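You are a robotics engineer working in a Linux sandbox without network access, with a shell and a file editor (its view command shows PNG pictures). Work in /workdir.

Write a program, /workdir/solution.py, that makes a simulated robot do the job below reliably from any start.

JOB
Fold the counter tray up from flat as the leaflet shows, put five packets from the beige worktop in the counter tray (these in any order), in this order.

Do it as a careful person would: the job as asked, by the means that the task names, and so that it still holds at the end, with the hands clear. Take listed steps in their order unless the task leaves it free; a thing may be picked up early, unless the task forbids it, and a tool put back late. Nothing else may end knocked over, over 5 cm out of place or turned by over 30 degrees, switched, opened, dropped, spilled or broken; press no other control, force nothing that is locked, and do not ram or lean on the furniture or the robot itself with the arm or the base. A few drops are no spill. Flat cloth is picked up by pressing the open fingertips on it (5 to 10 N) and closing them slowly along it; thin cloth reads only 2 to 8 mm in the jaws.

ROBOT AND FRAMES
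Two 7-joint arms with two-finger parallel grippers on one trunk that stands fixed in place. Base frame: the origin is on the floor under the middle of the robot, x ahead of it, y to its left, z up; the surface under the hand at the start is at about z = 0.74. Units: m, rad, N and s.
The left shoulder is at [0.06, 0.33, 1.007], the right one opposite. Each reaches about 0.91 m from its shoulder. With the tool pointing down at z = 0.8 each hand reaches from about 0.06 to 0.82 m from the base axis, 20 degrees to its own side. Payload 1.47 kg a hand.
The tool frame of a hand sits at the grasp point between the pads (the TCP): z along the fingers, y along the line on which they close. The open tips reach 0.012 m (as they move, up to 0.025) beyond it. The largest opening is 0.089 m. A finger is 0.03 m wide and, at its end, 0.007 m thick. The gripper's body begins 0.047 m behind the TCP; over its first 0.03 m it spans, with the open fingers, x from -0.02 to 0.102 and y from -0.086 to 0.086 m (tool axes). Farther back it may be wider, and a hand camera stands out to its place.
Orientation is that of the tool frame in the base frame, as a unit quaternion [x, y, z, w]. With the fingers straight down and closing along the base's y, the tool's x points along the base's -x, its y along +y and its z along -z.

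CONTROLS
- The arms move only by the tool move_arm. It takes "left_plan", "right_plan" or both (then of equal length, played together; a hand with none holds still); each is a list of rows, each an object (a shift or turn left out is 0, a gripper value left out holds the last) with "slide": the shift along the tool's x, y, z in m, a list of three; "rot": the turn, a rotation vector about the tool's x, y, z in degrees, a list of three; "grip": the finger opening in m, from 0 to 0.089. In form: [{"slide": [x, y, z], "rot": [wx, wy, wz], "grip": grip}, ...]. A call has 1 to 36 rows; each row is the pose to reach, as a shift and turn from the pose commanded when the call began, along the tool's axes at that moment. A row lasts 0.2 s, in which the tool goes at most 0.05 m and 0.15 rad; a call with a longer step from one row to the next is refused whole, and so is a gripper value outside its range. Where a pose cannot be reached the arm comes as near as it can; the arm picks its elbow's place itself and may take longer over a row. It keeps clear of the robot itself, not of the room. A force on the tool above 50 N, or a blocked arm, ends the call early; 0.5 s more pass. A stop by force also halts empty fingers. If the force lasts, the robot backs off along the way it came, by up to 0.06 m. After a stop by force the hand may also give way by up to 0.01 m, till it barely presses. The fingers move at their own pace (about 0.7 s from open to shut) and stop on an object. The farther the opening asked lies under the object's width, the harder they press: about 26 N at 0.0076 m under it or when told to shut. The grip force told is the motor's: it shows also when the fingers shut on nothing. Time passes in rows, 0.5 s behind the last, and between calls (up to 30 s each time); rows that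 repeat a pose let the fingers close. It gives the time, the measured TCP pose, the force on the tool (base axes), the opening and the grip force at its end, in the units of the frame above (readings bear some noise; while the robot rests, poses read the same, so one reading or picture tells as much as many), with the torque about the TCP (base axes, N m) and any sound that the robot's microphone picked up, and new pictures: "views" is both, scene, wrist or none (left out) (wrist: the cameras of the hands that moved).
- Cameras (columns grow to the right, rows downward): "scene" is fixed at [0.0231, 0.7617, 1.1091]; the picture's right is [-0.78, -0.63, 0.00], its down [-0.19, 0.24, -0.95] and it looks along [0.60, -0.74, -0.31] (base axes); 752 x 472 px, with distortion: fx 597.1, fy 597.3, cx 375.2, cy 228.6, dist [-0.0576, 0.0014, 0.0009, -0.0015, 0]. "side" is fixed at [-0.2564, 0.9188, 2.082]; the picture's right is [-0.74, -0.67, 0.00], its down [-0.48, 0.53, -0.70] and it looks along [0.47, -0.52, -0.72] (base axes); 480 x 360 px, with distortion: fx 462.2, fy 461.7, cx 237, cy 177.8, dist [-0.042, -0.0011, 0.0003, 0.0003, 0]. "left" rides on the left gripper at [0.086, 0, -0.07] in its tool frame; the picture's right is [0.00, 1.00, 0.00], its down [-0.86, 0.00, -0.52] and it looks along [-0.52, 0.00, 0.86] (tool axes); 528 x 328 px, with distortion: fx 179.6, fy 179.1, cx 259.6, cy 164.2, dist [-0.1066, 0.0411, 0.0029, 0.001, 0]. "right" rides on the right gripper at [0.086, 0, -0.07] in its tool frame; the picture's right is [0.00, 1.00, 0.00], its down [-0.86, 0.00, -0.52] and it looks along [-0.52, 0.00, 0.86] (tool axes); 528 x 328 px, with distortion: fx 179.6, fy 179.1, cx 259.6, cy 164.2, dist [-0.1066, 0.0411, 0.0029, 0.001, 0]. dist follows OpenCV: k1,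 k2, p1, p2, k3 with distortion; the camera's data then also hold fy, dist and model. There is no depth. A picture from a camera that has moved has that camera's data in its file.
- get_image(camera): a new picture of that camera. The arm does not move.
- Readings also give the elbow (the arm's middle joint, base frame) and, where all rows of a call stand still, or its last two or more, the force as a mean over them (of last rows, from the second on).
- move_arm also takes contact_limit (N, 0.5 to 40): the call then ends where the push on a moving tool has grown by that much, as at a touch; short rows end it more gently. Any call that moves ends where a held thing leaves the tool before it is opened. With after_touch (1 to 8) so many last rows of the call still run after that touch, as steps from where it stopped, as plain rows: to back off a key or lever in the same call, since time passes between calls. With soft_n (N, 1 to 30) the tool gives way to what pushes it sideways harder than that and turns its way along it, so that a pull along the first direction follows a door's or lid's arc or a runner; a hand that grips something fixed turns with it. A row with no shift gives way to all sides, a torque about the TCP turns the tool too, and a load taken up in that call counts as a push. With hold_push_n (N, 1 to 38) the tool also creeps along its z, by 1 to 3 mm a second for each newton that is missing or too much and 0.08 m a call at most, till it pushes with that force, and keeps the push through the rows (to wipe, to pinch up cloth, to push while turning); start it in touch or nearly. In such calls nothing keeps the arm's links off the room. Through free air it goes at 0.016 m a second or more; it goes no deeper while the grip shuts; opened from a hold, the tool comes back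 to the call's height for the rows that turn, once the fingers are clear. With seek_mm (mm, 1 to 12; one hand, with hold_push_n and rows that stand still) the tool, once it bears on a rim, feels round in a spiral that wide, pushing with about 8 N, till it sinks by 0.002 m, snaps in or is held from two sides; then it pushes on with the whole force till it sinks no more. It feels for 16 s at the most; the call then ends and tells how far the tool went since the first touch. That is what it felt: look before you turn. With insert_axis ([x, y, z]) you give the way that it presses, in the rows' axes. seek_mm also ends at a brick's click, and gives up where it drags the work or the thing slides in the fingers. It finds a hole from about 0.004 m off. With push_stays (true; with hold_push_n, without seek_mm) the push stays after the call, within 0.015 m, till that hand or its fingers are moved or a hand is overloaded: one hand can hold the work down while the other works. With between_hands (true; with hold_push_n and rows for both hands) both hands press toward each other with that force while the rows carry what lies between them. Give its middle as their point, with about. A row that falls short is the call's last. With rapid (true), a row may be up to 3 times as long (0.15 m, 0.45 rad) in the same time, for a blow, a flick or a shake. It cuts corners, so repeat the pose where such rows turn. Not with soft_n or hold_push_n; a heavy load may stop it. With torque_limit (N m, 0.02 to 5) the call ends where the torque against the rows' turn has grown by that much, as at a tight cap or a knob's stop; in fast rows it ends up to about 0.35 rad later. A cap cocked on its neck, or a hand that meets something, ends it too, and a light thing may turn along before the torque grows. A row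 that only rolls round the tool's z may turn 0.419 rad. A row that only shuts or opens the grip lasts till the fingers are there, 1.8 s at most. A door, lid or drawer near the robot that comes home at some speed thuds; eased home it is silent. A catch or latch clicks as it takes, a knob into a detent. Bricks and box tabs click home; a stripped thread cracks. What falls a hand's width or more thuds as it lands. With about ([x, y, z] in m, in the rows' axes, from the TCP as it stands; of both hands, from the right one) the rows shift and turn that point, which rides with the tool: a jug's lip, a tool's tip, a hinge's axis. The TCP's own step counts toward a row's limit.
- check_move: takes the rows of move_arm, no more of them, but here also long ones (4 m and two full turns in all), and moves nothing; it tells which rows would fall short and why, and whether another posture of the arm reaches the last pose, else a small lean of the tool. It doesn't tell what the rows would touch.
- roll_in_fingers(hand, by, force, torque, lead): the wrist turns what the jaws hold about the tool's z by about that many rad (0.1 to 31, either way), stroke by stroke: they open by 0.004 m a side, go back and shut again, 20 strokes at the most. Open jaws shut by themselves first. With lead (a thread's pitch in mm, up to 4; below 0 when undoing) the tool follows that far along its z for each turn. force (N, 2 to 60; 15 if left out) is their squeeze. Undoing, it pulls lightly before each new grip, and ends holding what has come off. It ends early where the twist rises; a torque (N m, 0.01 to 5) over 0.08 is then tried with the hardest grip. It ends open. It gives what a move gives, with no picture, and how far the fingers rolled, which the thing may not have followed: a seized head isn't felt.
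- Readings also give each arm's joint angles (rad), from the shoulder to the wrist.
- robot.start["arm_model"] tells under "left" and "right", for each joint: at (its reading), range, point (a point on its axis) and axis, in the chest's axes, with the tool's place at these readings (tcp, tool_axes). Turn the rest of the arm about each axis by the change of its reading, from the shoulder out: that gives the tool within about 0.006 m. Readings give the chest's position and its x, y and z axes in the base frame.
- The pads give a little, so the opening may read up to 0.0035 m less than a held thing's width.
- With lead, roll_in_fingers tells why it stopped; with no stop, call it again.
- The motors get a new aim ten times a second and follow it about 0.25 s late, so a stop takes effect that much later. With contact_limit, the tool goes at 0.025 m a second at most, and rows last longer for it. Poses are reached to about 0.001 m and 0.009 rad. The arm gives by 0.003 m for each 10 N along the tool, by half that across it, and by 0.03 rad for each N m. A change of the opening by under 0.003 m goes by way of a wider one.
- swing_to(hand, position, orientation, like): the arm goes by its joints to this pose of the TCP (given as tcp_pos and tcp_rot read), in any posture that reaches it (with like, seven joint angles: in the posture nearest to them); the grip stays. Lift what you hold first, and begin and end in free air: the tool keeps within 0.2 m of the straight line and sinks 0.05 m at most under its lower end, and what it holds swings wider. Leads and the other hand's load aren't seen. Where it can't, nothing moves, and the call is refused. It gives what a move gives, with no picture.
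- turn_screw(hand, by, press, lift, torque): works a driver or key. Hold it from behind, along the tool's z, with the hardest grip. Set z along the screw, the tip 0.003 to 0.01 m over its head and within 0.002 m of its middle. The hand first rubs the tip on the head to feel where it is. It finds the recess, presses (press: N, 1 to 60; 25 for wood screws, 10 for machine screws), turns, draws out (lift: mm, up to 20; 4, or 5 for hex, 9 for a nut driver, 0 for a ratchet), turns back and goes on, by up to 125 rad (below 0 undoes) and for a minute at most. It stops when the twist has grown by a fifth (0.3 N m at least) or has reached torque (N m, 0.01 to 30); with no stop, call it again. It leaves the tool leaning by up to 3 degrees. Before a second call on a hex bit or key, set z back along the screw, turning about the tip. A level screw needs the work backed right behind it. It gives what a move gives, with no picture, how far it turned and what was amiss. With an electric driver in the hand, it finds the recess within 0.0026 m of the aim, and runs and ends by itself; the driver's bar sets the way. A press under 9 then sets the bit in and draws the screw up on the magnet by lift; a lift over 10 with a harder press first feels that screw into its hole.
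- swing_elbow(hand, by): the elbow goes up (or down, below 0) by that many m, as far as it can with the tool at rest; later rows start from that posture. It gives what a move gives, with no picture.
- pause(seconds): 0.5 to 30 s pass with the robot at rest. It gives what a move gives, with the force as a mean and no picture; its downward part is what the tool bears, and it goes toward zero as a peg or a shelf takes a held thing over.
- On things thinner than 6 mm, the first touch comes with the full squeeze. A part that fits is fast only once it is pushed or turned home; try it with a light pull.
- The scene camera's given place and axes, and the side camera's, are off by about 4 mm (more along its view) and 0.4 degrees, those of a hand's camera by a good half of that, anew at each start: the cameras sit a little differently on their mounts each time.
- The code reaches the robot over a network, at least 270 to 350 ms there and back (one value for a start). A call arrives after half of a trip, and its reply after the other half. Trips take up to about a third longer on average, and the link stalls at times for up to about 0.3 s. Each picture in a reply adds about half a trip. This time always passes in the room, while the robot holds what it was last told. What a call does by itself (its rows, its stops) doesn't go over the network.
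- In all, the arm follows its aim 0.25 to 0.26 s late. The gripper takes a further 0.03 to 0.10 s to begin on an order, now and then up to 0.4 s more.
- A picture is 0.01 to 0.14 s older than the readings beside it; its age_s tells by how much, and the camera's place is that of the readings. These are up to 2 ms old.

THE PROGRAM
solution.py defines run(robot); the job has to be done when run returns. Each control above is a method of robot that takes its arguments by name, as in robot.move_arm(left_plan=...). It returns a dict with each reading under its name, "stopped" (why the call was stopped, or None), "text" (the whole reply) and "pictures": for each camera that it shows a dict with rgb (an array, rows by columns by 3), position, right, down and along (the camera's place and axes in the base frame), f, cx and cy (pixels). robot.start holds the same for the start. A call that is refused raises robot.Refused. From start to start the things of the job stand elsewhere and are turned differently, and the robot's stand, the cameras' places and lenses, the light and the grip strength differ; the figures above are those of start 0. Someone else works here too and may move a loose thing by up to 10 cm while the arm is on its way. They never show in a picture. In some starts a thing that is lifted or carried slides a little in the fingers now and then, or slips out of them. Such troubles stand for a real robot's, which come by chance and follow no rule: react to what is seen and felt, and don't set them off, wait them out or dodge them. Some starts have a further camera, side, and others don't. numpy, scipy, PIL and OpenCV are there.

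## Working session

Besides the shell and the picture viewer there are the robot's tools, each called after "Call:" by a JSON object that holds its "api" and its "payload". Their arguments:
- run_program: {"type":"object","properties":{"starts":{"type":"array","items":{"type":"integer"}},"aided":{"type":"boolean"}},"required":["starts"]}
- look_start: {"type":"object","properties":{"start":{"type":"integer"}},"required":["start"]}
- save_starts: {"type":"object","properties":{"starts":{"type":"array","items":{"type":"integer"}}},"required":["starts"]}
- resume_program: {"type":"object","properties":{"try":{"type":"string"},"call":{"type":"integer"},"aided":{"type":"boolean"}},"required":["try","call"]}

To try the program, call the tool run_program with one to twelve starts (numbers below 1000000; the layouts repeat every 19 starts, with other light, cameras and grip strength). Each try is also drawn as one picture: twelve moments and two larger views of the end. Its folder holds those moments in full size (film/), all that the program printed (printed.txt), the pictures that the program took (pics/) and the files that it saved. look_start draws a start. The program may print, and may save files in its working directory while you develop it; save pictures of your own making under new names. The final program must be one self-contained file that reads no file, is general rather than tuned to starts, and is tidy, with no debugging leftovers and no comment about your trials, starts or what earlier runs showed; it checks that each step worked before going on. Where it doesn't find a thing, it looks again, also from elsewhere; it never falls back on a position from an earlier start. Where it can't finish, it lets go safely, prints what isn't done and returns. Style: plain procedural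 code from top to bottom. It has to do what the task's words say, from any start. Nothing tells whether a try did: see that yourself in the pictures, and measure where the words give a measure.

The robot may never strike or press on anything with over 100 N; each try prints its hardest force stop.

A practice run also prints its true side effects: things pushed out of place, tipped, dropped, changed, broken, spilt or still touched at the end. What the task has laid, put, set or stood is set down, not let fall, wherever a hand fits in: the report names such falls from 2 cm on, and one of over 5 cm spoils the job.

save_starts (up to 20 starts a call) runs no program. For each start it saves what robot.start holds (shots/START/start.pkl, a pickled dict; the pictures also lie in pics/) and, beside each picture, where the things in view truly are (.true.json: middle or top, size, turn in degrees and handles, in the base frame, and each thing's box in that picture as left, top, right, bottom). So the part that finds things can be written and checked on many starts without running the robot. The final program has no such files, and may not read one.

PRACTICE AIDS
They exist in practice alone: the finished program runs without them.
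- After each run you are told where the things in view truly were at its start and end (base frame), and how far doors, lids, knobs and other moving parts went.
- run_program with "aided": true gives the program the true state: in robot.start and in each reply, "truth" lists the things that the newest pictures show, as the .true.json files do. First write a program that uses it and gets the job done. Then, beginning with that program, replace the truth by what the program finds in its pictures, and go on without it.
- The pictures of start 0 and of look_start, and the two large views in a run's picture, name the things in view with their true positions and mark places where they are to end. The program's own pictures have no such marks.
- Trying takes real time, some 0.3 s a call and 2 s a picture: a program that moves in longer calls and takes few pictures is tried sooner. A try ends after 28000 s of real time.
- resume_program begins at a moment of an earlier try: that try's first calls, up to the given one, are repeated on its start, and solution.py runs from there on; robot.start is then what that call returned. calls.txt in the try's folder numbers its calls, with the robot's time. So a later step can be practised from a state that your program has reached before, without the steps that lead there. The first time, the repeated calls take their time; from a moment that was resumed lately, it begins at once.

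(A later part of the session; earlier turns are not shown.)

```bash
cd /workdir; cat src/5_fold.py src/6_packets.py src/7_main.py
```

```text
# ---------------------------------------------------------------- folding

PAD_OPENING, HOLD = 0.056, 25
# A pry, stage by stage: the panel's angle, the hand's outward lean (degrees) and the squeeze (N).
WALL_PRY = ((0, 3, 22), (4, 0, 28), (8, -3, 32), (14, -3, 31), (21, -2, 28), (28, 0, 25), (35, 5, 21), (42, 9, 17))
END_PRY = ((0, 5, 14), (5, 2, 16), (10, 0, 17), (15, 0, 17), (25, 0, 15), (35, 0, 13), (45, 0, 11))
# The roll of an end flap: the outer wall's angle, the inner wall's angle to it and the hand's lean (degrees).
ROLL = ((0, 14, 12), (2, 24, 20), (10, 28, 22), (20, 30, 25), (30, 33, 25), (40, 36, 25), (50, 39, 25),
        (60, 43, 20), (70, 48, 20), (80, 54, 15), (88, 60, 10), (90, 75, 7), (90, 94, 5))


def pad_pose(hand, out, camera, at, lean, push=(0, 0), side=0, along=0, opening=PAD_OPENING, finger=1):
    """The pose with the outer finger's pad (or the inner one's: finger -1) ending at (out, up) from the tray's middle.

    The wrist leans outward by lean and toward the camera by side; the card pushes on the pad with (out, up) newtons.
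    """
    point = axes(state["tray"])[0] + camera * along + out * at[0] + UP * at[1]
    rotation = leaning(out, lean) @ leaning(camera, side) @ pointing_down(camera)
    return braced(hand, pad_at(point, rotation, opening, out * finger), out * push[0] + UP * push[1], point)


def on_panel(edge, angle, lean, overlap, push):
    """Where a pad ends that bears on a panel with its edge at (out, up), and the force on it."""
    along = heading_2d(max(angle, 90 - lean))
    normal = np.array([along[1], -along[0]])
    at = edge - along * overlap + normal * CARD / 2
    return (at[0], max(at[1], 0.001 + 0.007 * np.sin(np.radians(lean)))), lean, normal * push


def hold_tray(hand, along, tilt=0, pull=0):
    """Press the floor down with the shut fingertips, pulling on it with that force, until that hand is moved again."""
    c, u, _ = axes(state["tray"])
    end = u * SIDE[hand]
    point = c + end * along + UP * (CARD + 0.015 * np.sin(np.radians(tilt)))
    pose = tips_at(point, leaning(end, tilt) @ pointing_down(end))
    travel({hand: raised(pose, 0.075)})
    confirm_tray([OTHER[hand]])
    lower({hand: raised(pose, 0.008)})
    move({hand: [raised(pose, 0.002), pose, braced(hand, pose, UP * HOLD * 0.9 - pull, point)]}, 0.005)
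    move({hand: [state["aim"][hand]] * 8}, hold_push_n=HOLD, push_stays=True)
    if force_on(hand)[2] < HOLD / 2:
        raise Failed("the holding hand did not reach the tray's floor")
    confirm_tray([OTHER[hand]])


def at_walls(hand):
    _, u, v = axes(state["tray"])
    return v if hand == state["back"] else -v, u * SIDE[hand]


def at_ends(hand):
    _, u, v = axes(state["tray"])
    return u * SIDE[hand], v


def flank(ways, edge, side):
    """Set a pad down on the worktop just outside each of two opposite edges of the card.

    Gives a function that turns steps of (out from the edge, up, lean, push) into both hands' poses.
    """
    heights = dict.fromkeys(HANDS, 0.015 * np.sin(np.radians(max(-side, 0))))

    def poses(*steps):
        return {hand: [pad_pose(hand, *ways(hand), (edge + out - push[0] * PAD_GIVE, up + heights[hand]), lean, push, side)
                       for out, up, lean, push in steps] for hand in HANDS}

    def outside(up):
        return {hand: way[0] for hand, way in poses((0.008, up, 4.5, (0, 0))).items()}

    travel(outside(0.09))
    confirm_tray(HANDS)
    lower(outside(0.007))
    for hand, height in feel_down(outside(0)).items():
        heights[hand] += height
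    return poses


def pry(ways, edge, stages, side):
    """Squeeze the flat card between two pads till the panels at its edges buckle, and carry them up."""
    def arc(angle, lean, squeeze):
        return (*(WALL * heading_2d(angle) - (WALL, 0)), lean, (squeeze, 0.14 * angle))

    poses = flank(ways, edge, side)
    move(poses((0.008, 0, 4.5, (0, 3)), (0, 0, 4.5, (2, 3)), (0, 0, stages[0][1], (stages[0][2], 2.5))), 0.004)
    move(poses(*[arc(*stage) for stage in stages[1:]]))
    move(poses(arc(30, 5, 6), arc(15, 5, 0), (0.011, 0.014, 5, (0, 0)), (0.011, 0.07, 5, (0, 0))))


def pry_walls():
    pry(at_walls, HALF_WIDTH + WALL + 0.001, WALL_PRY, 6)
    state["folds"].update({("wall", side): 15.0 for side in (1, -1)})
    locate_tray()


def fold_wall(side, top, dwell, bearing):
    """One hand holds the floor down. The other bends a long wall over well past upright, as card springs back."""
    hand = state["back"] if side == 1 else OTHER[state["back"]]

    def on_wall(angle, push, gap=0.0):
        _, u, v = axes(state["tray"])
        edge = (HALF_WIDTH + gap, CARD / 2) + WALL * heading_2d(angle)
        overlap = np.interp(angle, (20, 60, 80, 110), (0.011, 0.016, 0.016, 0.011))
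        tilt = np.interp(angle, (25, 90), (0, 16))
        return pad_pose(hand, v * side, u * SIDE[hand], *on_panel(edge, angle, 14, overlap, push), tilt, 0.018)

    start = state["folds"]["wall", side]
    hold_tray(OTHER[hand], 0.035, 22, axes(state["tray"])[2] * side * 5)
    travel({hand: raised(on_wall(start, 0, 0.008), 0.06)})
    lower({hand: raised(on_wall(start, 0, 0.008), 0.004)})
    move({hand: [on_wall(start, 0, 0.008)]}, 0.004)
    angles = np.linspace(start, top, 24)
    move({hand: [on_wall(angle, np.interp(angle, (start, start + 10, 50, 130, top), (1, 5, 8, 8, 12))) for angle in angles]}, 0.004)
    for push in range(14, 30, 2):
        if np.linalg.norm(force_on(hand)) < bearing:
            move({hand: [on_wall(top, push)]})
    wait(dwell)
    move({hand: [on_wall(angle, 0) for angle in np.linspace(top, 78, 6)] + [raised(on_wall(78, 0, 0.005), 0.06)]})
    state["folds"].update({("wall", side): 90.0, ("ear", side, 1): -15.0, ("ear", side, -1): -15.0})
    locate_tray([("ear", side, 1), ("ear", side, -1)])


def fold_ears(hand, top, dwell):
    """One hand holds the floor down. The other's shut fingers sweep both ears of its end in, past square."""
    hold_tray(OTHER[hand], 0.1)
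    c, u, v = axes(state["tray"])
    for side in (1, -1):
        end, out = u * SIDE[hand], v * side
        crease = c + end * EAR_HINGE + out * (HALF_WIDTH + 0.03 * heading_2d(state["folds"]["wall", side])[0])

        def on_ear(angle, push=0.0, gap=0.0):
            cos, sin = heading_2d(angle)
            normal = end * sin + out * cos
            point = crease + (end * cos - out * sin) * 0.04 + UP * 0.018
            point = point + normal * (0.015 * abs(sin) + 0.009 * abs(cos) + CARD / 2 + gap)
            return braced(hand, tips_at(point, pointing_down(end)), normal * push, point)

        start = state["folds"]["ear", side, SIDE[hand]] - 10
        travel({hand: raised(on_ear(start, gap=0.012), 0.06)})
        lower({hand: on_ear(start, gap=0.012)})
        move({hand: [on_ear(angle, 2) for angle in np.linspace(start, top, 13)]})
        wait(dwell)
        move({hand: [on_ear(angle) for angle in np.linspace(top, 72, 6)] + [raised(on_ear(72), 0.085)]})
        state["folds"]["ear", side, SIDE[hand]] = 86.0
    locate_tray()


def pry_ends():
    pry(at_ends, FLAP_EDGE - 0.0005, END_PRY, 0)
    state["folds"].update({("inner", end): 13.0 for end in (1, -1)})
    locate_tray()


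def roll_end(hand):
    """One hand holds the floor down. The other raises its end's flap, rolls it over the ears and pinches it home."""
    end = SIDE[hand]

    def pose(at, lean=0, push=(0, 0), **fingers):
        _, u, v = axes(state["tray"])
        return pad_pose(hand, u * end, v, at, lean, push, **fingers)

    def on_flap(outer, inner, lean, **fingers):
        return pose(*on_panel(flap_line(outer, inner / 2, inner / 2)[3], outer + inner, lean, 0.012, 5), **fingers)

    def astride(gap, height, room=0.0):
        return pose((HALF_LENGTH - 0.0085 - gap, height), opening=gap + 0.01 + room, finger=-1)

    hold_tray(OTHER[hand], 0.1, 0, axes(state["tray"])[1] * end * 3)
    travel({hand: pose((FLAP_EDGE + 0.008, 0.06), 8)})
    lower({hand: pose((FLAP_EDGE + 0.008, 0.006), 8)})
    move({hand: [pose((FLAP_EDGE + 0.008, 0.002), 8)]}, 0.004)
    move({hand: [on_flap(*stage) for stage in ROLL]}, 0.006)
    move({hand: [on_flap(90, 94, 4, opening=opening) for opening in np.linspace(0.05, 0, 10)]})
    move({hand: [on_flap(90, 94, -3, opening=opening, finger=-1) for opening in np.linspace(0.006, 0.056, 9)]})
    move({hand: [astride(0.034, 0.048, 0.012), astride(0.034, 0.04, 0.008), astride(0.032, 0.026, 0.004), astride(0.03, 0.008)]}, 0.004)
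    move({hand: [astride(gap, 0.006) for gap in np.linspace(0.024, 0, 5)]}, 0.004)
    pinch = state["aim"][hand]
    move({hand: [opened(pinch, 0), opened(pinch, 0)]})
    move({hand: [opened(pinch, 0.03), opened(pinch, 0.03), raised(opened(pinch, 0.03), 0.08)]})
    c, u, v = axes(state["tray"])
    top = tips_at(c + u * end * (HALF_LENGTH - 0.006) + UP * 0.056, pointing_down(v))
    move({hand: [raised(top, 0.03)] * 4 + [raised(top, 0.008)]})
    for depth in (0.002, 0.006, 0.010):
        move({hand: [raised(top, -depth)]}, 0.003)
    wait(5)
    state["folds"].update({(crease, end): 90.0 for crease in ("outer", "top", "inner")})
    locate_tray()

# ---------------------------------------------------------------- packets, and room to work

GRASP_HEIGHT, GRASP_OPENING, SQUEEZE, CARRY = 0.031, 0.066, 0.030, 0.105
# Where the packets go, as (u, v): crosswise and in a zigzag, which leaves room for the fingers beside each.
SLOTS = [(0.048 * i, 0.028 * (-1) ** abs(i), np.pi / 2) for i in range(-2, 3)]


def hand_for(place):
    return "left" if place[1] > state["tray"][1] else "right"


def grasp_at(hand, place, heading=-45):
    """The pose that closes across a packet, with the camera nearest that heading. Far off, the wrist leans back."""
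    c, u, _ = axes(place)
    camera = min((u, -u), key=lambda way: abs(heading_of(hand, pointing_down(way)) - heading))
    home = (SHOULDER * (1, SIDE[hand], 1) - c) * (1, 1, 0)
    for lean in range(0, 36, 5):
        pose = c + UP * GRASP_HEIGHT, leaning(home, lean) @ pointing_down(camera), GRASP_OPENING
        if stretch(hand, raised(pose, CRUISE - GRASP_HEIGHT)) < REACH:
            break
    return pose


def is_far(place):
    return grasp_at(hand_for(place), place)[1][2, 2] > -0.99


def holding(hand):
    return 0.6 * PACKET_WIDTH < measured(hand)[2] < 1.3 * PACKET_WIDTH and state["reply"][hand + "_gripper_force"] > 3


def pick(hand, place):
    """Look at the packet from right above it, follow it if it has moved, and grip it. Gives where it lay."""
    for _ in range(4):
        travel({hand: raised(grasp_at(hand, place), CRUISE - GRASP_HEIGHT)})
        views = look([hand])
        found = find_packets(views, place[:2], (0.025, 0.025), 1) or find_packets(views, place[:2], (0.13, 0.13), 1)
        if not found:
            break
        shift, place = np.linalg.norm((found[0] - place)[:2]), found[0]
        if shift < 0.02:
            grasp = grasp_at(hand, place, heading_of(hand, measured(hand)[1]))
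            move({hand: [raised(grasp, CRUISE - GRASP_HEIGHT), raised(grasp, 0.05)]})
            lower({hand: grasp})
            move({hand: [opened(grasp, SQUEEZE)] * 2})
            if not holding(hand):
                raise Failed("the fingers closed on no packet")
            return place
    raise Failed("a packet was not where it had been seen")


def set_down(hand, goal):
    """Carry the held packet to the goal, lower it till it bears on something, and let go."""
    goal = opened(goal, SQUEEZE)
    travel({hand: raised(goal, CARRY - GRASP_HEIGHT)}, CARRY)
    if holding(hand):
        move({hand: [raised(goal, -0.005)]}, 0.005, contact_limit=3)
    if not holding(hand):
        raise Failed("a packet slipped out of the fingers")
    if measured(hand)[0][2] > goal[0][2] + 0.018:
        raise Failed("a packet met something on its way down")
    release = opened(measured(hand), PACKET_WIDTH + 0.003)
    move({hand: [release] * 2})
    move({hand: [raised(release, CRUISE - GRASP_HEIGHT)]}, 0.02)


def in_the_way(packet, places):
    """Whether a packet lies where the blank slides through these places, or where the hands fold it at the last."""
    hull = packet_parts([packet])[0]
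    return clearance(places[-1], hull, WORKSPACE).min() < 0 or any(clearance(place, hull, BLANK + FLANKS).min() < 0.008 for place in places)


def park(index, places):
    """Move a packet to the nearest free spot within easy reach that is out of the tray's way."""
    packet = state["packets"][index]
    hand = hand_for(packet)
    spots = place_grid(packet, (0.3, 0.3, 0), (0.015, 0.015, 1))
    good = (room("to_edge", spots) > 0.06) & (room("to_back", spots) > 0.08) & (spots[:, 1] * SIDE[hand] > 0.05)
    good &= np.hypot(spots[:, 0] - SHOULDER[0], np.abs(spots[:, 1]) - SHOULDER[1]) < REACH - 0.04
    for other in state["packets"][:index] + state["packets"][index + 1:]:
        good &= np.linalg.norm((spots - other)[:, :2], axis=1) > 0.095
    spots = sorted(spots[good], key=lambda spot: np.linalg.norm(spot - packet))
    nudges = [(0.015 * a, 0.015 * b, 0) for a in (1, -1) for b in (1, -1)]
    spot = next((spot for spot in spots if not any(in_the_way(spot + nudge, places) for nudge in nudges)), None)
    if spot is None:
        raise Failed("there was no free spot for a packet")
    packet = pick(hand, packet)
    grasp = state["aim"][hand]
    set_down(hand, (grasp[0] + np.r_[(spot - packet)[:2], 0], *grasp[1:]))
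    state["packets"][index] = np.r_[spot[:2], packet[2]]
    travel({hand: lookout(hand)})


def shortfall(places, back):
    """By how much each place misses what folding needs, with that hand at the far wall: at most 0 is good."""
    def at(*points):
        return in_base(places, [(u, v, 0) for u, v in points])[..., :2]

    wrist = at((0.018 * SIDE[back], 0.168))[:, 0] - SHOULDER[:2] * (1, SIDE[back])
    borne = at((0, -0.145), *[(end * u, v) for end in (1, -1) for u, v in ((0.285, 0), (0.153, -0.09))])
    tall = at(*[(u, 0.129) for u in np.linspace(-0.22, 0.22, 7)], (0.26, 0.07), (-0.26, 0.07))
    return np.max([np.hypot(np.linalg.norm(wrist, axis=1), 0.1) - REACH,
                   0.005 - room("to_edge", borne).min(axis=1), 0.06 - room("to_back", tall).min(axis=1),
                   0.45 - places[:, 0], np.abs(places[:, 1]) - 0.15,
                   0.2 * (0.02 - places[:, 2] * SIDE[back]), 0.2 * (np.abs(places[:, 2]) - 0.45)], axis=0)


def working_place():
    """The nearest place where the tray can be folded, and the hand for its far wall there."""
    for hand in HANDS:
        if shortfall(state["tray"][None], hand)[0] <= 0:
            return state["tray"], hand
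    places = place_grid((0.55, 0, 0), (0.12, 0.15, 0.45), (0.005, 0.01, 0.025))
    effort = np.linalg.norm((places - state["tray"]) * (1, 1, 0.25), axis=1)
    cost = np.array([effort + 20 * np.maximum(shortfall(places, hand) + 0.015, 0) for hand in HANDS])
    hand, best = np.unravel_index(np.argmin(cost), cost.shape)
    return places[best], HANDS[hand]


def slide_tray(goal):
    """Take the blank lightly between two pads at its ends and slide it to the goal."""
    for lean in range(0, 25, 4):
        if max(stretch(hand, pad_pose(hand, *at_ends(hand), (FLAP_EDGE, 0), 4.5, side=-lean)) for hand in HANDS) < REACH - 0.01:
            break
    poses = flank(at_ends, FLAP_EDGE - 0.0005, -lean)
    move(poses((0.008, 0, 4.5, (0, 1)), (0, 0, 4.5, (5, 1))), 0.004)
    for state["tray"] in np.linspace(state["tray"], goal, 4)[1:]:
        move(poses((0, 0.0005, 4.5, (5, 0))), 0.008)
    move(poses((0.008, 0.001, 4.5, (0, 0)), (0.008, 0.07, 4.5, (0, 0))))
    locate_tray()


def make_room():
    """Bring the tray to where both hands can fold it, with no packet in the way."""
    for _ in range(3):
        goal, state["back"] = working_place()
        places = np.linspace(state["tray"], goal, 8)
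        for index, packet in enumerate(state["packets"]):
            if in_the_way(packet, places):
                park(index, places)
        locate_tray()
        if np.linalg.norm((goal - state["tray"]) * (1, 1, 0.25)) < 0.012:
            return
        slide_tray(goal)


def slot_place(slot):
    """A place that is given from the tray's middle as (u, v, yaw), in the base frame."""
    return np.r_[in_base(state["tray"], [(*slot[:2], 0)])[0, :2], state["tray"][2] + slot[2]]


def stow(index, slot):
    """Put a packet in the tray."""
    hand = hand_for(state["packets"][index])
    travel({OTHER[hand]: lookout(OTHER[hand], 0.19, 0.26)})
    pick(hand, state["packets"].pop(index))
    goal = raised(grasp_at(hand, slot_place(slot), 0), CARD)
    travel({hand: opened(raised(goal, CARRY - GRASP_HEIGHT), SQUEEZE)}, CARRY)
    if holding(hand):
        confirm_tray(HANDS)
    set_down(hand, raised(grasp_at(hand, slot_place(slot), 0), CARD))

# ---------------------------------------------------------------- the job

def begin(robot):
    folds = {("wall", side): 0.0 for side in (1, -1)}
    folds.update({("ear", side, end): 0.0 for side in (1, -1) for end in (1, -1)})
    folds.update({(crease, end): 0.0 for crease in ("outer", "top", "inner") for end in (1, -1)})
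    state.update(robot=robot, reply=robot.start, table=0.74, mount={hand: np.zeros(6) for hand in HANDS},
                 beige={}, folds=folds, packets=[], clicks=0)
    state["aim"] = {hand: measured(hand) for hand in HANDS}
```

```bash
cd /workdir; cat dev/hooks.py dev/t4.py dev/t5.py dev/mk.sh dev/lg.sh dev/tile.py dev/showfit.py
```

```text
# ======================================================== dev hooks
import sys, pickle, base64, time as _time
np.set_printoptions(precision=1, suppress=True, linewidth=250)
_LOG = open('log.txt', 'w')
D = dict(calls=0, truth={}, packets=[], verbose=True, scene=False, seen=set())
def log(*a): print(*a, file=_LOG, flush=True)
def _wrap(a): return (a + np.pi / 2) % np.pi - np.pi / 2
def _note(r):
    tr = r.get('truth')
    if not tr: return
    if isinstance(tr, dict): tr = tr.get('things', tr)
    D['prev_packets'] = D.get('now_packets', []); D['now_packets'] = [t for t in tr if t['name'] == 'packet']; D['last_packets'] = D['now_packets'] + D['prev_packets']
    for t in tr:
        if t['name'] == 'packet': D['packets'] = [p for p in D['packets'] if np.hypot(p['centre'][0] - t['centre'][0], p['centre'][1] - t['centre'][1]) > 0.03] + [t]
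        else: D['truth'][t['name']] = t
def _pl(t): return np.array([t['centre'][0], t['centre'][1], _wrap(np.radians(t['yaw'] - 90))])
def _err(a, b): return np.r_[(a[:2] - b[:2]) * 1000, np.degrees(_wrap(a[2] - b[2]))]
def true_folds():
    T = D['truth']
    if 'counter tray' not in T: return {}
    c, u, v = axes(_pl(T['counter tray'])); f = {}
    for n, t in T.items():
        if 'now' not in t: continue
        d = np.array(t['pivot']) - c; e, s = int(np.sign(d @ u)), int(np.sign(d @ v))
        k = ('ear', s, e) if 'ear' in n else ('outer', e) if 'outer' in n else ('inner', e) if 'inner' in n else ('top', e) if 'top' in n else ('wall', s)
        f[k] = t['now']
    return f
def angles():
    f = true_folds()
    if not f: return ''
    g = lambda *k: '%.0f' % f[k] if k in f else '?'
    return 'W %s %s | ' % (g('wall', 1), g('wall', -1)) + ' | '.join('%s E %s %s F %s %s %s' % (n, g('ear', 1, e), g('ear', -1, e), g('outer', e), g('top', e), g('inner', e)) for n, e in (('L', 1), ('R', -1))) + (' tilt %s' % D['truth']['counter tray']['tilt'] if D['truth']['counter tray']['tilt'] else '')
def tray_err():
    return str(_err(state['tray'], _pl(D['truth']['counter tray']))) if 'counter tray' in D['truth'] and 'tray' in state else ''
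class Spy:
    def __init__(s, robot): s._r = robot; s.start = robot.start; s.Refused = robot.Refused; _note(robot.start)
    def __getattr__(s, n):
        f = getattr(s._r, n)
        def g(**kw):
            r = f(**kw); D['calls'] += 1; _note(r)
            if r.get('heard'): log('      heard', r['heard'])
            if r.get('stopped'): log('      STOP', D['calls'], r['stopped'][:130])
            if n != 'check_move' and 'out of reach' in r.get('text', ''): log('      REACH', [l for l in r['text'].split('\n') if 'out of reach' in l][0][:220])
            return r
        return g
_move = move
def move(ways, step=0.04, **options):
    fr = sys._getframe(1); who = '%s:%d' % (fr.f_code.co_name, fr.f_lineno - fr.f_code.co_firstlineno)
    try: return _move(ways, step, **options)
    finally:
        if D['verbose'] and fr.f_code.co_name not in ('travel', 'feel_down'):
            if D['scene']: state['robot'].get_image(camera='scene')
            c, u, v = axes(state['tray']) if 'tray' in state else (0, np.eye(3)[1], np.eye(3)[0]); B = np.array([u, v, UP])
            log('   %d %s' % (D['calls'], who), ' | '.join('%s e%s f%s g%.1f/%.0f' % (h[0], B @ (measured(h)[0] - ways[h][-1][0]) * 1000 if h in ways else '', np.round(B @ force_on(h)).astype(int), measured(h)[2] * 1000, state['reply'][h + '_gripper_force']) for h in HANDS if h in ways or np.linalg.norm(force_on(h)) > 3).replace('  ', ' ').replace('[ ', '['), angles() if D['scene'] else '')
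def _logged(name, after):
    f = globals()[name]
    def g(*a, **k):
        r = f(*a, **k); after(r, *a, **k); return r
    globals()[name] = g
_logged('locate_tray', lambda r, free=(): log('  located', D['calls'], np.round(state['tray'] * (1000, 1000, 57.3)).astype(int), 'err', tray_err(), D['fit'], ' '.join('%s=%.0f' % (''.join(map(str, k)), state['folds'][k]) for k in free), '||', angles()))
_logged('confirm_tray', lambda r, hands: log('  confirmed err', tray_err(), D['fit']))
_logged('feel_down', lambda r, poses: log('  felt', {h[0]: round(1000 * x, 1) for h, x in r.items()}))
def packet_errs():
    return [np.round(min((_err(q, _pl(t)) for t in D['packets']), key=lambda e: np.hypot(*e[:2]))).astype(int) for q in state['packets']] if D['packets'] else len(state['packets'])
_logged('survey', lambda r: log('survey', np.round(state['tray'] * (1000, 1000, 57.3)).astype(int), 'err', tray_err(), 'mounts', *[m * 1000 for m in state['mount'].values()], 'packets', *np.atleast_1d(packet_errs())))
def checkpoint(name):
    log('== %s call %d t=%.0f' % (name, D['calls'], state['reply']['time']))
    pickle.dump((D['calls'], {k: v for k, v in state.items() if k not in ('robot', 'reply')}), open('cp_%d.pkl' % D['calls'], 'wb'))
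_begin = begin
def begin(robot):
    _begin(Spy(robot))
    if 'SAVED' in globals():
        D['calls'], saved = pickle.loads(base64.b64decode(SAVED)); state.update(saved)
        state['reply'] = state['robot'].pause(seconds=0.5)
_fit_outline = fit_outline
def fit_outline(*a, **k):
    r = _fit_outline(*a, **k); D['fit'] = 'share %.2f sd %s' % (r[2], r[1][:3] * (1000, 1000, 57.3)); return r
_fit_tray = fit_tray
def fit_tray(views, place, free=(), mounts=False):
    r = _fit_tray(views, place, free, mounts)
    if r is None or D.get('dump'):
        if r is None: log('  NOFIT', D['calls'], D['fit'], angles())
        pickle.dump(([{k: (x.astype(np.float16) if getattr(x, 'ndim', 0) == 2 and x.size > 100 else x) for k, x in w.items()} for w in views], place, free, {k: v for k, v in state.items() if k not in ('robot', 'reply')}, D['truth']), open('fit_%d.pkl' % D['calls'], 'wb'))
    return r
def dump_views(name, views):
    pickle.dump((views, {k: v for k, v in state.items() if k not in ('robot', 'reply')}, D['truth'], D['last_packets']), open('%s_%d.pkl' % (name, D['calls']), 'wb'))
def run(robot):
    begin(robot); D['scene'] = False; D['dump'] = True
    try:
        survey(); checkpoint('surveyed')
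        make_room(); checkpoint('room')
        pry_walls(); checkpoint('pried')
        fold_wall(1, 148, 30, 18); fold_wall(-1, 148, 30, 18); checkpoint('walls')
        fold_ears('left', 152, 5); fold_ears('right', 152, 5); checkpoint('ears')
        pry_ends(); checkpoint('ends pried')
        roll_end('left'); checkpoint('left'); roll_end('right'); checkpoint('right')
        state['packets'].sort(key=lambda p: abs(p[1]))
        n = sum(hand_for(p) == 'right' for p in state['packets'])
        slots = {'left': SLOTS[n:], 'right': SLOTS[:n][::-1]}
        while state['packets']:
            try: stow(0, slots[hand_for(state['packets'][0])].pop(0))
            except Failed as e:
                log('FAILED', e)
                if any(holding(h) for h in HANDS): raise
                dump_views('inside', look_inside())
        dump_views('inside', look_inside())
        checkpoint('done')
    except Failed as e:
        import traceback; log('FAILED', e, [(f.name, f.lineno) for f in traceback.extract_tb(e.__traceback__)][1:3], angles()); state['robot'].get_image(camera='scene')
def fine():
    for cam in ('scene',): state['robot'].get_image(camera=cam)
    f = true_folds(); T = D['truth']['counter tray']; c, u, v = axes(_pl(T)); p, R, g = measured('right'); tip = p + R[:, 2] * tip_length(max(g, 0)) - c
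    log('      ', ' '.join('%s=%.1f' % (''.join(map(str, k)), x) for k, x in sorted(f.items()) if k[0] == 'wall' or k[-1] == -1), T['tilt'], 'tip', np.array([tip @ u, tip @ v, tip[2]]) * 1000)
def run(robot):
    begin(robot); D['scene'] = False
    state['aim'] = {h: opened(measured(h), 0) for h in HANDS}
    hand = 'right'; end = -1; fine(); state['tray'] = _pl(D['truth']['counter tray'])
    c, u, v = axes(state["tray"])
    top = tips_at(c + u * end * (HALF_LENGTH - 0.006) + UP * 0.056, pointing_down(v))
    for d in (-0.003, -0.001, 0.001, 0.003, 0.005, 0.008, 0.011, 0.014, 0.017):
        move({hand: [raised(top, -d)]}, 0.003); fine()
    move({hand: [top, raised(top, 0.04)]}, 0.01); fine()
# mk.sh test.py [checkpoint.pkl]
cd /workdir; cat src/*.py dev/hooks.py $1 > solution.py
if [ -n "$2" ]; then python3 -c "
import base64,sys; print('SAVED = %r' % base64.b64encode(open('$2','rb').read()))" >> solution.py; fi
python3 -c "import ast; ast.parse(open('solution.py').read())"
# lg.sh [n runs] [grep pattern]
for d in $(ls -d /workdir/runs/* | tail -${1:-1}); do echo "## $d"; grep -E "${2:-.}" $d/log.txt | sed -E 's/\[ +/[/g; s/([^ ]) +/\1 /g' | cut -c1-250; tail -4 $d/printed.txt | cut -c1-250; done
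import sys,cv2,numpy as np,os
# tile.py out cols scale files...   (file may carry :x0,y0,x1,y1)
out,cols,sc=sys.argv[1],int(sys.argv[2]),float(sys.argv[3])
ims=[]
for f in sys.argv[4:]:
    crop=None
    if ':' in f: f,c=f.split(':'); crop=list(map(int,c.split(',')))
    im=cv2.imread(f)
    if crop: im=im[crop[1]:crop[3],crop[0]:crop[2]]
    im=cv2.resize(im,None,fx=sc,fy=sc,interpolation=cv2.INTER_CUBIC if sc>1 else cv2.INTER_AREA)
    cv2.putText(im,os.path.basename(f)[:-4],(4,16),0,0.55,(0,255,255),1)
    ims.append(im)
H=max(i.shape[0] for i in ims);W=max(i.shape[1] for i in ims)
rows=-(-len(ims)//cols)
T=np.zeros((rows*H,cols*W,3),np.uint8)
for k,im in enumerate(ims): T[k//cols*H:k//cols*H+im.shape[0],k%cols*W:k%cols*W+im.shape[1]]=im
cv2.imwrite(out,T)
import sys,pickle
exec(open('/workdir/src/1_head.py').read()+open('/workdir/src/2_vision.py').read())
np.set_printoptions(precision=3,suppress=True,linewidth=200)
views,place,free,st,truth=pickle.load(open(sys.argv[1],'rb')); state.update(st)
shape=lambda x: tray_parts(x[:3],{**state['folds'],**dict(zip(free,x[3:]))})
guess=np.r_[place,[state['folds'][n] for n in free]]
x,err,share=fit_outline(views,shape,guess,np.r_[.02,.02,.1,[15.]*len(free)],packet_parts(state['packets']),(12,8,5,3,3))
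print(guess,x,err,share,truth.get('counter tray'))
ims=[]
for v in views:
    im=np.dstack([v['table']*120+v['bright']*.3,v['bright']*.6+v['yellow']*100,v['colour']*200+v['bright']*.2]).clip(0,255).astype(np.uint8)
    im=cv2.resize(im,None,fx=2,fy=2)
    for _,px,o in outlines(v,shape(x)+packet_parts(state['packets'])): cv2.polylines(im,[np.round(px[o]*2+.5).astype(np.int32)],True,(255,255,255),1)
    m=edge_matches(v,shape(x),3,np.zeros_like(v['table']))
    if m:
        for g in m['goal']: cv2.circle(im,tuple(np.round(g*2+.5).astype(int)),1,(0,255,0),-1)
    ims.append(im[:570])
cv2.imwrite('/workdir/tmp/a.png',np.vstack(ims))
```

```bash
cd /workdir; ls runs | tail -12; ls runs/058_start2 runs/052_start2; cat runs/052_start2/log.txt | sed -E 's/\[ +/[/g; s/([^ ]) +/\1 /g' | cut -c1-220 | sed -n '/ends pried/,/== right/p'
```

```text
048_start1
049_start0
050_start10
051_start10
052_start0
052_start2
053_start0
054_start0
055_start0
056_start2
057_start2
058_start2
runs/052_start2:
calls.txt
cp_12.pkl
cp_139.pkl
cp_154.pkl
cp_180.pkl
cp_206.pkl
cp_43.pkl
cp_56.pkl
cp_98.pkl
film
film.png
fit_101.pkl
fit_105.pkl
fit_119.pkl
fit_12.pkl
fit_121.pkl
fit_125.pkl
fit_139.pkl
fit_142.pkl
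fit_154.pkl
fit_156.pkl
fit_160.pkl
fit_180.pkl
fit_182.pkl
fit_186.pkl
fit_206.pkl
fit_230.pkl
fit_244.pkl
fit_25.pkl
fit_258.pkl
fit_28.pkl
fit_40.pkl
fit_43.pkl
fit_46.pkl
fit_56.pkl
fit_58.pkl
fit_62.pkl
fit_73.pkl
fit_75.pkl
fit_79.pkl
fit_98.pkl
inside_220.pkl
log.txt
pics
printed.txt
solution.py

runs/058_start2:
calls.txt
film
film.png
log.txt
pics
printed.txt
solution.py
== ends pried call 154 t=375
  confirmed err [-0.2 0.8 -0.3] share 0.93 sd [0.5 0.3 0.2]
   157 lower:2 r e[-0.7 0.9 -2.2] f[1 0 -1] g0.0/22 
   158 hold_tray:9 r e[-2.5 6.9 8. ] f[-2 3 14] g0.0/22 
   159 hold_tray:10 r e[-2.5 6.9 7.8] f[-2 -3 25] g0.0/22 
  confirmed err [0.1 0.8 -0.3] share 0.96 sd [0.5 0.3 0.2]
   162 lower:2 l e[0.1 1.2 1.5] f[0 0 1] g56.0/0 | r e f[-2 -2 25] g0.0/22 
   163 roll_end:17 l e[0.2 1.1 1.3] f[1 0 0] g56.0/0 | r e f[-2 -1 24] g0.0/22 
   165 roll_end:18 l e[-1.2 1.8 2.7] f[1 -1 3] g56.8/1 | r e f[-1 -1 23] g0.0/22 
   166 roll_end:19 l e[-0.8 1.5 1.8] f[0 1 2] g0.1/23 | r e f[-2 -2 25] g0.0/22 
   167 roll_end:20 l e[-2.1 1.5 1.4] f[-1 -1 3] g56.7/1 | r e f[-1 -2 24] g0.0/22 
   168 roll_end:21 l e[-0.9 0.6 -0.1] f[-3 1 -1] g43.2/8 | r e f[-2 -3 24] g0.0/22 
   169 roll_end:22 l e[-1.5 1. 1. ] f[-1 -1 0] g13.0/10 | r e f[-1 -2 25] g0.0/22 
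   170 roll_end:24 l e[0.4 1.4 0.8] f[2 -3 2] g9.3/28 | r e f[-2 -2 24] g0.0/22 
   171 roll_end:25 l e[1.2 2.7 -0.3] f[0 0 0] g30.4/0 | r e f[-1 -2 24] g0.0/22 
   172 roll_end:28 l e[-0.1 2.2 -0.3] f[0 0 -1] g0.0/21 | r e f[-1 -1 24] g0.0/22 
      heard click, click
   173 roll_end:30 l e[-0.4 1.7 2.5] f[1 0 4] g0.0/21 | r e f[-1 -1 25] g0.0/22 
   174 roll_end:30 l e[-1.4 1.8 6.2] f[2 -4 10] g0.0/21 | r e f[-1 -1 24] g0.0/22 
   175 roll_end:30 l e[-1.3 2. 9.4] f[3 -6 18] g0.0/20 | r e f[-1 -1 24] g0.0/22 
  located 180 [506 10 9] err [0.7 -0.3 -0.1] share 0.86 sd [0.6 0.3 0.1] || W 85 82 | L E 90 90 F 89 90 90 | R E 88 91 F 0 2 11
== left call 180 t=441
  confirmed err [0.3 -1. 0.1] share 0.94 sd [0.6 0.3 0.2]
   183 lower:2 l e[-1. 2.4 -0.1] f[1 0 0] g0.2/23 
   184 hold_tray:9 l e[-2.8 5.4 10. ] f[-2 5 14] g0.2/22 
   185 hold_tray:10 l e[-2.8 5.3 9.8] f[2 1 25] g0.2/22 
  confirmed err [0.1 -1. 0.1] share 0.94 sd [0.6 0.3 0.2]
   188 lower:2 l e f[1 0 25] g0.2/22 | r e[1. -0.3 0.5] f[0 0 0] g55.9/0 
   189 roll_end:17 l e f[1 1 25] g0.2/22 | r e[0.6 -0.7 -0.4] f[0 0 0] g55.9/0 
   191 roll_end:18 l e f[1 1 24] g0.2/22 | r e[0.8 -0.3 1.6] f[-1 0 3] g56.3/1 
   192 roll_end:19 l e f[1 0 25] g0.2/22 | r e[0.9 -0.4 1.4] f[1 0 3] g0.2/22 
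   193 roll_end:20 l e f[1 0 25] g0.2/22 | r e[0.6 -0.5 0.5] f[0 0 1] g55.7/0 
   194 roll_end:21 l e f[1 0 24] g0.2/22 | r e[0.7 -0.2 1. ] f[1 0 2] g40.1/2 
   195 roll_end:22 l e f[2 -1 27] g0.2/22 | r e[0.4 -0.3 -0.1] f[2 -1 0] g9.4/3 
   196 roll_end:24 l e f[1 1 25] g0.2/22 | r e[0.5 0.4 -0.3] f[1 0 -1] g9.4/27 
   197 roll_end:25 l e f[0 1 23] g0.2/22 | r e[0.8 1.2 1.1] f[0 0 1] g30.0/0 
   198 roll_end:28 l e f[0 2 24] g0.2/22 | r e[0.9 -0.2 -0.7] f[0 0 -1] g0.1/22 
   199 roll_end:30 l e f[1 1 23] g0.2/22 | r e[0.8 0.1 3.6] f[0 -3 9] g0.1/22 
   200 roll_end:30 l e f[1 1 24] g0.2/21 | r e[0.8 0.1 7.4] f[0 -7 18] g0.1/22 
   201 roll_end:30 l e f[1 1 24] g0.2/22 | r e[0.6 0.4 11.3] f[-1 -11 23] g0.1/22 
  located 206 [505 10 9] err [0.2 0.2 0.1] share 0.97 sd [0.6 0.3 0.2] || W 87 86 | L E 90 90 F 90 89 90 | R E 90 90 F 90 70 108
== right call 206 t=509
```

View /workdir/start0/pics/000_scene.png

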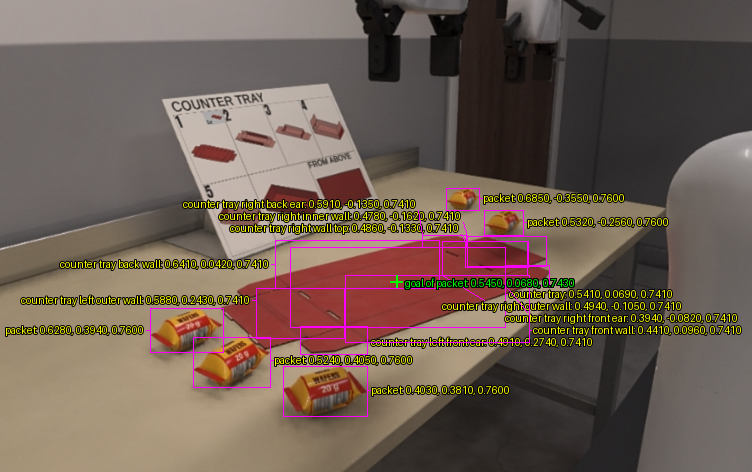

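```bash
cd /workdir; for r in 056 057 058; do echo "## $r"; cat runs/${r}_start2/log.txt | sed -E 's/\[ +/[/g; s/([^ ]) +/\1 /g' | cut -c1-200; tail -14 runs/${r}_start2/solution.py | grep -v SAVED | cut -c1-200; tail -3 runs/${r}_start2/calls.txt | cut -c1-200; done
```

```text
## 056
   211 run:9 r e[2.4 -0.7 0.9] f[1 1 0] g39.9/0 W ? ? | L E 90 ? F 90 89 90 | R E 90 90 F 90 70 108
   213 run:10 r e[2.4 -0.9 0.4] f[-1 0 0] g10.9/1 W ? ? | L E 90 ? F 90 89 90 | R E 90 90 F 90 70 109
   215 run:12 r e[-0.8 0.1 -0. ] f[0 0 0] g9.0/20 W ? ? | L E 90 ? F 90 89 90 | R E 90 90 F 90 70 110
   217 run:14 r e[-0.6 0.9 2. ] f[-1 2 5] g9.0/20 W ? ? | L E 90 ? F 90 89 90 | R E 90 90 F 90 70 110
   219 run:14 r e[-0.9 2. 4.2] f[0 -1 6] g9.0/20 W ? ? | L E 90 ? F 90 89 90 | R E 90 90 F 90 70 110
   221 run:14 r e[-0.9 3.3 6.3] f[-1 0 10] g9.0/20 W ? ? | L E 90 ? F 90 89 90 | R E 90 90 F 90 71 110
   223 run:14 r e[-0.9 4.5 8.2] f[-1 1 14] g9.0/20 W ? ? | L E 90 ? F 90 89 90 | R E 90 90 F 90 71 109
   225 run:14 r e[-0.8 5.8 10.3] f[-1 3 16] g9.9/20 W ? ? | L E 90 ? F 90 89 90 | R E 90 90 F 90 71 109
   227 run:14 r e[-0.8 6.9 12.3] f[0 4 20] g8.9/20 W ? ? | L E 90 ? F 90 89 90 | R E 90 90 F 90 72 108
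   229 run:14 r e[-0.8 8.3 14. ] f[0 6 20] g8.9/20 W ? ? | L E 90 ? F 90 89 90 | R E 90 90 F 90 74 106
   231 run:15 r e[1.4 0.6 -0.2] f[0 -1 0] g30.1/0 W ? ? | L E 90 ? F 90 89 90 | R E 90 90 F 90 75 104
    def pose(at, lean=0, push=(0, 0), **fingers):
        _, u, v = axes(state["tray"])
        return pad_pose(hand, u * end, v, at, lean, push, **fingers)
    def astride(gap, height, room=0.0):
        return pose((HALF_LENGTH - 0.0085 - gap, height), opening=gap + 0.01 + room, finger=-1)
    travel({hand: astride(0.034, 0.075, 0.012)})
    move({hand: [astride(0.034, 0.048, 0.012), astride(0.034, 0.04, 0.008), astride(0.032, 0.026, 0.004), astride(0.03, 0.013)]}, 0.006)
    move({hand: [astride(gap, 0.013) for gap in np.linspace(0.024, 0, 5)]}, 0.004)
    pinch = opened(state["aim"][hand], 0.004)
    move({hand: [pinch] * 2})
    for d in range(2, 16, 2):
        move({hand: [braced(hand, raised(pinch, -0.0003 * d), UP * d * 2.2)]}, 0.003)
    move({hand: [pinch, opened(pinch, 0.03), opened(pinch, 0.03), raised(opened(pinch, 0.03), 0.08)]})
229 537.1 s get_image
230 539.4 s move_arm
231 539.8 s get_image
## 057
       ear-1-1=89.7 ear1-1=89.6 inner-1=108.5 outer-1=89.8 top-1=69.7 wall-1=88.6 0
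   211 run:5 r e[-0.6 0.5 -0.4] f[0 0 0] g0.0/21 
       ear-1-1=89.7 ear1-1=89.6 inner-1=108.5 outer-1=89.8 top-1=69.7 wall-1=88.6 0
   214 run:7 r e[0.2 -0.4 -0.3] f[0 0 1] g0.0/21 
       ear-1-1=89.7 ear1-1=89.6 inner-1=108.5 outer-1=89.8 top-1=69.7 wall-1=88.6 0
   217 run:7 r e[0.2 -0.6 -0. ] f[0 -1 -1] g0.0/21 
       ear-1-1=89.7 ear1-1=89.7 inner-1=108.7 outer-1=89.8 top-1=69.5 wall-1=88.6 0
   220 run:7 r e[-0.2 -0.3 -0.2] f[0 1 0] g0.0/20 
       ear-1-1=89.7 ear1-1=89.7 inner-1=108.3 outer-1=89.8 top-1=69.6 wall-1=88.6 0
   223 run:7 r e[0.2 -1.1 0.2] f[1 1 2] g0.0/20 
       ear-1-1=89.0 ear1-1=88.4 inner-1=68.6 outer-1=78.6 top-1=55.6 wall-1=88.6 0
   226 run:7 r e[-0.4 0.6 1.7] f[1 1 4] g0.0/20 
       ear-1-1=89.0 ear1-1=88.4 inner-1=68.6 outer-1=78.6 top-1=55.7 wall-1=88.6 0
   229 run:7 r e[-0. 1.3 3. ] f[-1 3 7] g0.0/20 
       ear-1-1=89.0 ear1-1=88.5 inner-1=68.9 outer-1=78.7 top-1=55.6 wall-1=88.6 0
   232 run:7 r e[0.3 2. 4.5] f[0 2 8] g0.0/20 
       ear-1-1=89.0 ear1-1=88.5 inner-1=69.3 outer-1=78.9 top-1=55.5 wall-1=88.6 0
   235 run:7 r e[0.6 3.3 5.8] f[1 3 9] g0.0/20 
       ear-1-1=89.0 ear1-1=88.5 inner-1=71.1 outer-1=79.3 top-1=54.5 wall-1=88.6 0
   238 run:8 r e[-0.7 -0.3 -0.3] f[0 0 1] g0.0/20 
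       ear-1-1=89.0 ear1-1=87.5 inner-1=64.2 outer-1=51.5 top-1=51.5 wall-1=88.6 0
    pickle.dump((views, {k: v for k, v in state.items() if k not in ('robot', 'reply')}, D['truth'], D['last_packets']), open('%s_%d.pkl' % (name, D['calls']), 'wb'))
def fine():
    for cam in ('scene', 'left'): state['robot'].get_image(camera=cam)
    f = true_folds(); log('      ', ' '.join('%s=%.1f' % (''.join(map(str, k)), x) for k, x in sorted(f.items()) if k[0] == 'wall' or k[-1] == -1), D['truth']['counter tray']['tilt'])
def run(robot):
    begin(robot); D['scene'] = False
    hand = 'right'; end = -1
    c, u, v = axes(state["tray"]); fine()
    top = tips_at(c + u * end * (HALF_LENGTH - 0.012) + UP * 0.056, pointing_down(v))
    travel({hand: raised(top, 0.02)}); move({hand: [raised(top, 0.006)]}); fine()
    for f in (2, 6, 10, 16, 22, 28, 34, 40):
        move({hand: [braced(hand, raised(top, 0.001), UP * f, top[0])]}, 0.003); fine()
    move({hand: [top, raised(top, 0.04)]}, 0.01); fine()
238 538.9 s move_arm
239 539.3 s get_image
240 539.9 s get_image
## 058
       ear-1-1=89.7 inner-1=108.9 outer-1=89.8 top-1=69.5 0 tip [-146.8 -0.2 63.6]
   183 run:7 l e f[1 1 25] g0.1/22 | r e[-0.2 0.1 0.3] f[0 0 0] g0.0/22 
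       ear-1-1=89.7 ear1-1=89.7 inner-1=108.9 outer-1=89.8 top-1=69.5 0 tip [-147.2 0.1 59.3]
   185 run:7 l e f[1 0 25] g0.1/22 | r e[0. 0.9 1.1] f[0 -1 1] g0.0/22 
       ear-1-1=89.7 ear1-1=89.7 inner-1=108.8 outer-1=89.8 top-1=69.6 0 tip [-146.9 1. 58.1]
   187 run:7 l e f[1 0 23] g0.1/22 | r e[0. 0.9 2.9] f[0 0 3] g0.0/22 
       ear-1-1=89.7 ear1-1=89.7 inner-1=108.7 outer-1=89.8 top-1=69.6 0 tip [-146.9 1. 57.9]
   189 run:7 l e f[0 1 25] g0.1/22 | r e[0. 0.9 4.7] f[0 -1 9] g0.0/22 
       ear-1-1=89.7 ear1-1=89.6 inner-1=108.6 outer-1=89.8 top-1=69.7 0 tip [-146.9 1.1 57.7]
   191 run:7 l e f[2 1 24] g0.1/22 | r e[0. 1. 6.6] f[0 -6 14] g0.0/22 
       ear-1-1=89.7 ear1-1=89.6 inner-1=108.5 outer-1=89.8 top-1=69.7 0 tip [-146.9 1.1 57.6]
   193 run:7 l e f[1 1 24] g0.1/22 | r e[-0. 1.2 9.2] f[0 -5 18] g0.0/22 
       ear-1-1=89.7 ear1-1=89.6 inner-1=108.4 outer-1=89.8 top-1=69.7 0 tip [-146.9 1.3 57.2]
   195 run:7 l e f[0 1 23] g0.1/22 | r e[-0. 1.3 12.1] f[1 -9 25] g0.0/22 
       ear-1-1=89.7 ear1-1=89.6 inner-1=108.3 outer-1=89.8 top-1=69.8 0 tip [-146.9 1.4 57.1]
   197 run:7 l e f[1 1 26] g0.1/22 | r e[-0. 1.4 15. ] f[0 -12 32] g0.0/22 
       ear-1-1=89.7 ear1-1=89.6 inner-1=108.3 outer-1=89.8 top-1=69.9 0 tip [-146.9 1.5 57. ]
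   199 run:7 l e f[1 0 25] g0.1/22 | r e[-0.2 1.7 18. ] f[0 -15 37] g0.0/22 
       ear-1-1=89.7 ear1-1=89.6 inner-1=108.2 outer-1=89.7 top-1=69.9 0 tip [-147. 1.8 57. ]
   201 run:8 l e f[1 1 24] g0.1/22 | r e[-0.8 1.1 0.2] f[0 0 0] g0.0/22 
       ear-1-1=89.7 ear1-1=89.6 inner-1=108.4 outer-1=89.8 top-1=69.6 0 tip [-147.7 1.2 96.2]
def fine():
    for cam in ('scene',): state['robot'].get_image(camera=cam)
    f = true_folds(); T = D['truth']['counter tray']; c, u, v = axes(_pl(T)); p, R, g = measured('right'); tip = p + R[:, 2] * tip_length(max(g, 0)) - c
    log('      ', ' '.join('%s=%.1f' % (''.join(map(str, k)), x) for k, x in sorted(f.items()) if k[0] == 'wall' or k[-1] == -1), T['tilt'], 'tip', np.array([tip @ u, tip @ v, tip[2]]) * 1000)
def run(robot):
    begin(robot); D['scene'] = False
    state['aim'] = {h: opened(measured(h), 0) for h in HANDS}
    hand = 'right'; end = -1; fine(); state['tray'] = _pl(D['truth']['counter tray'])
    c, u, v = axes(state["tray"])
    top = tips_at(c + u * end * (HALF_LENGTH - 0.006) + UP * 0.056, pointing_down(v))
    for d in (-0.003, -0.001, 0.001, 0.003, 0.005, 0.008, 0.011, 0.014, 0.017):
        move({hand: [raised(top, -d)]}, 0.003); fine()
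    move({hand: [top, raised(top, 0.04)]}, 0.01); fine()
218 509.8 s get_image
219 512.1 s move_arm
220 512.5 s get_image
```

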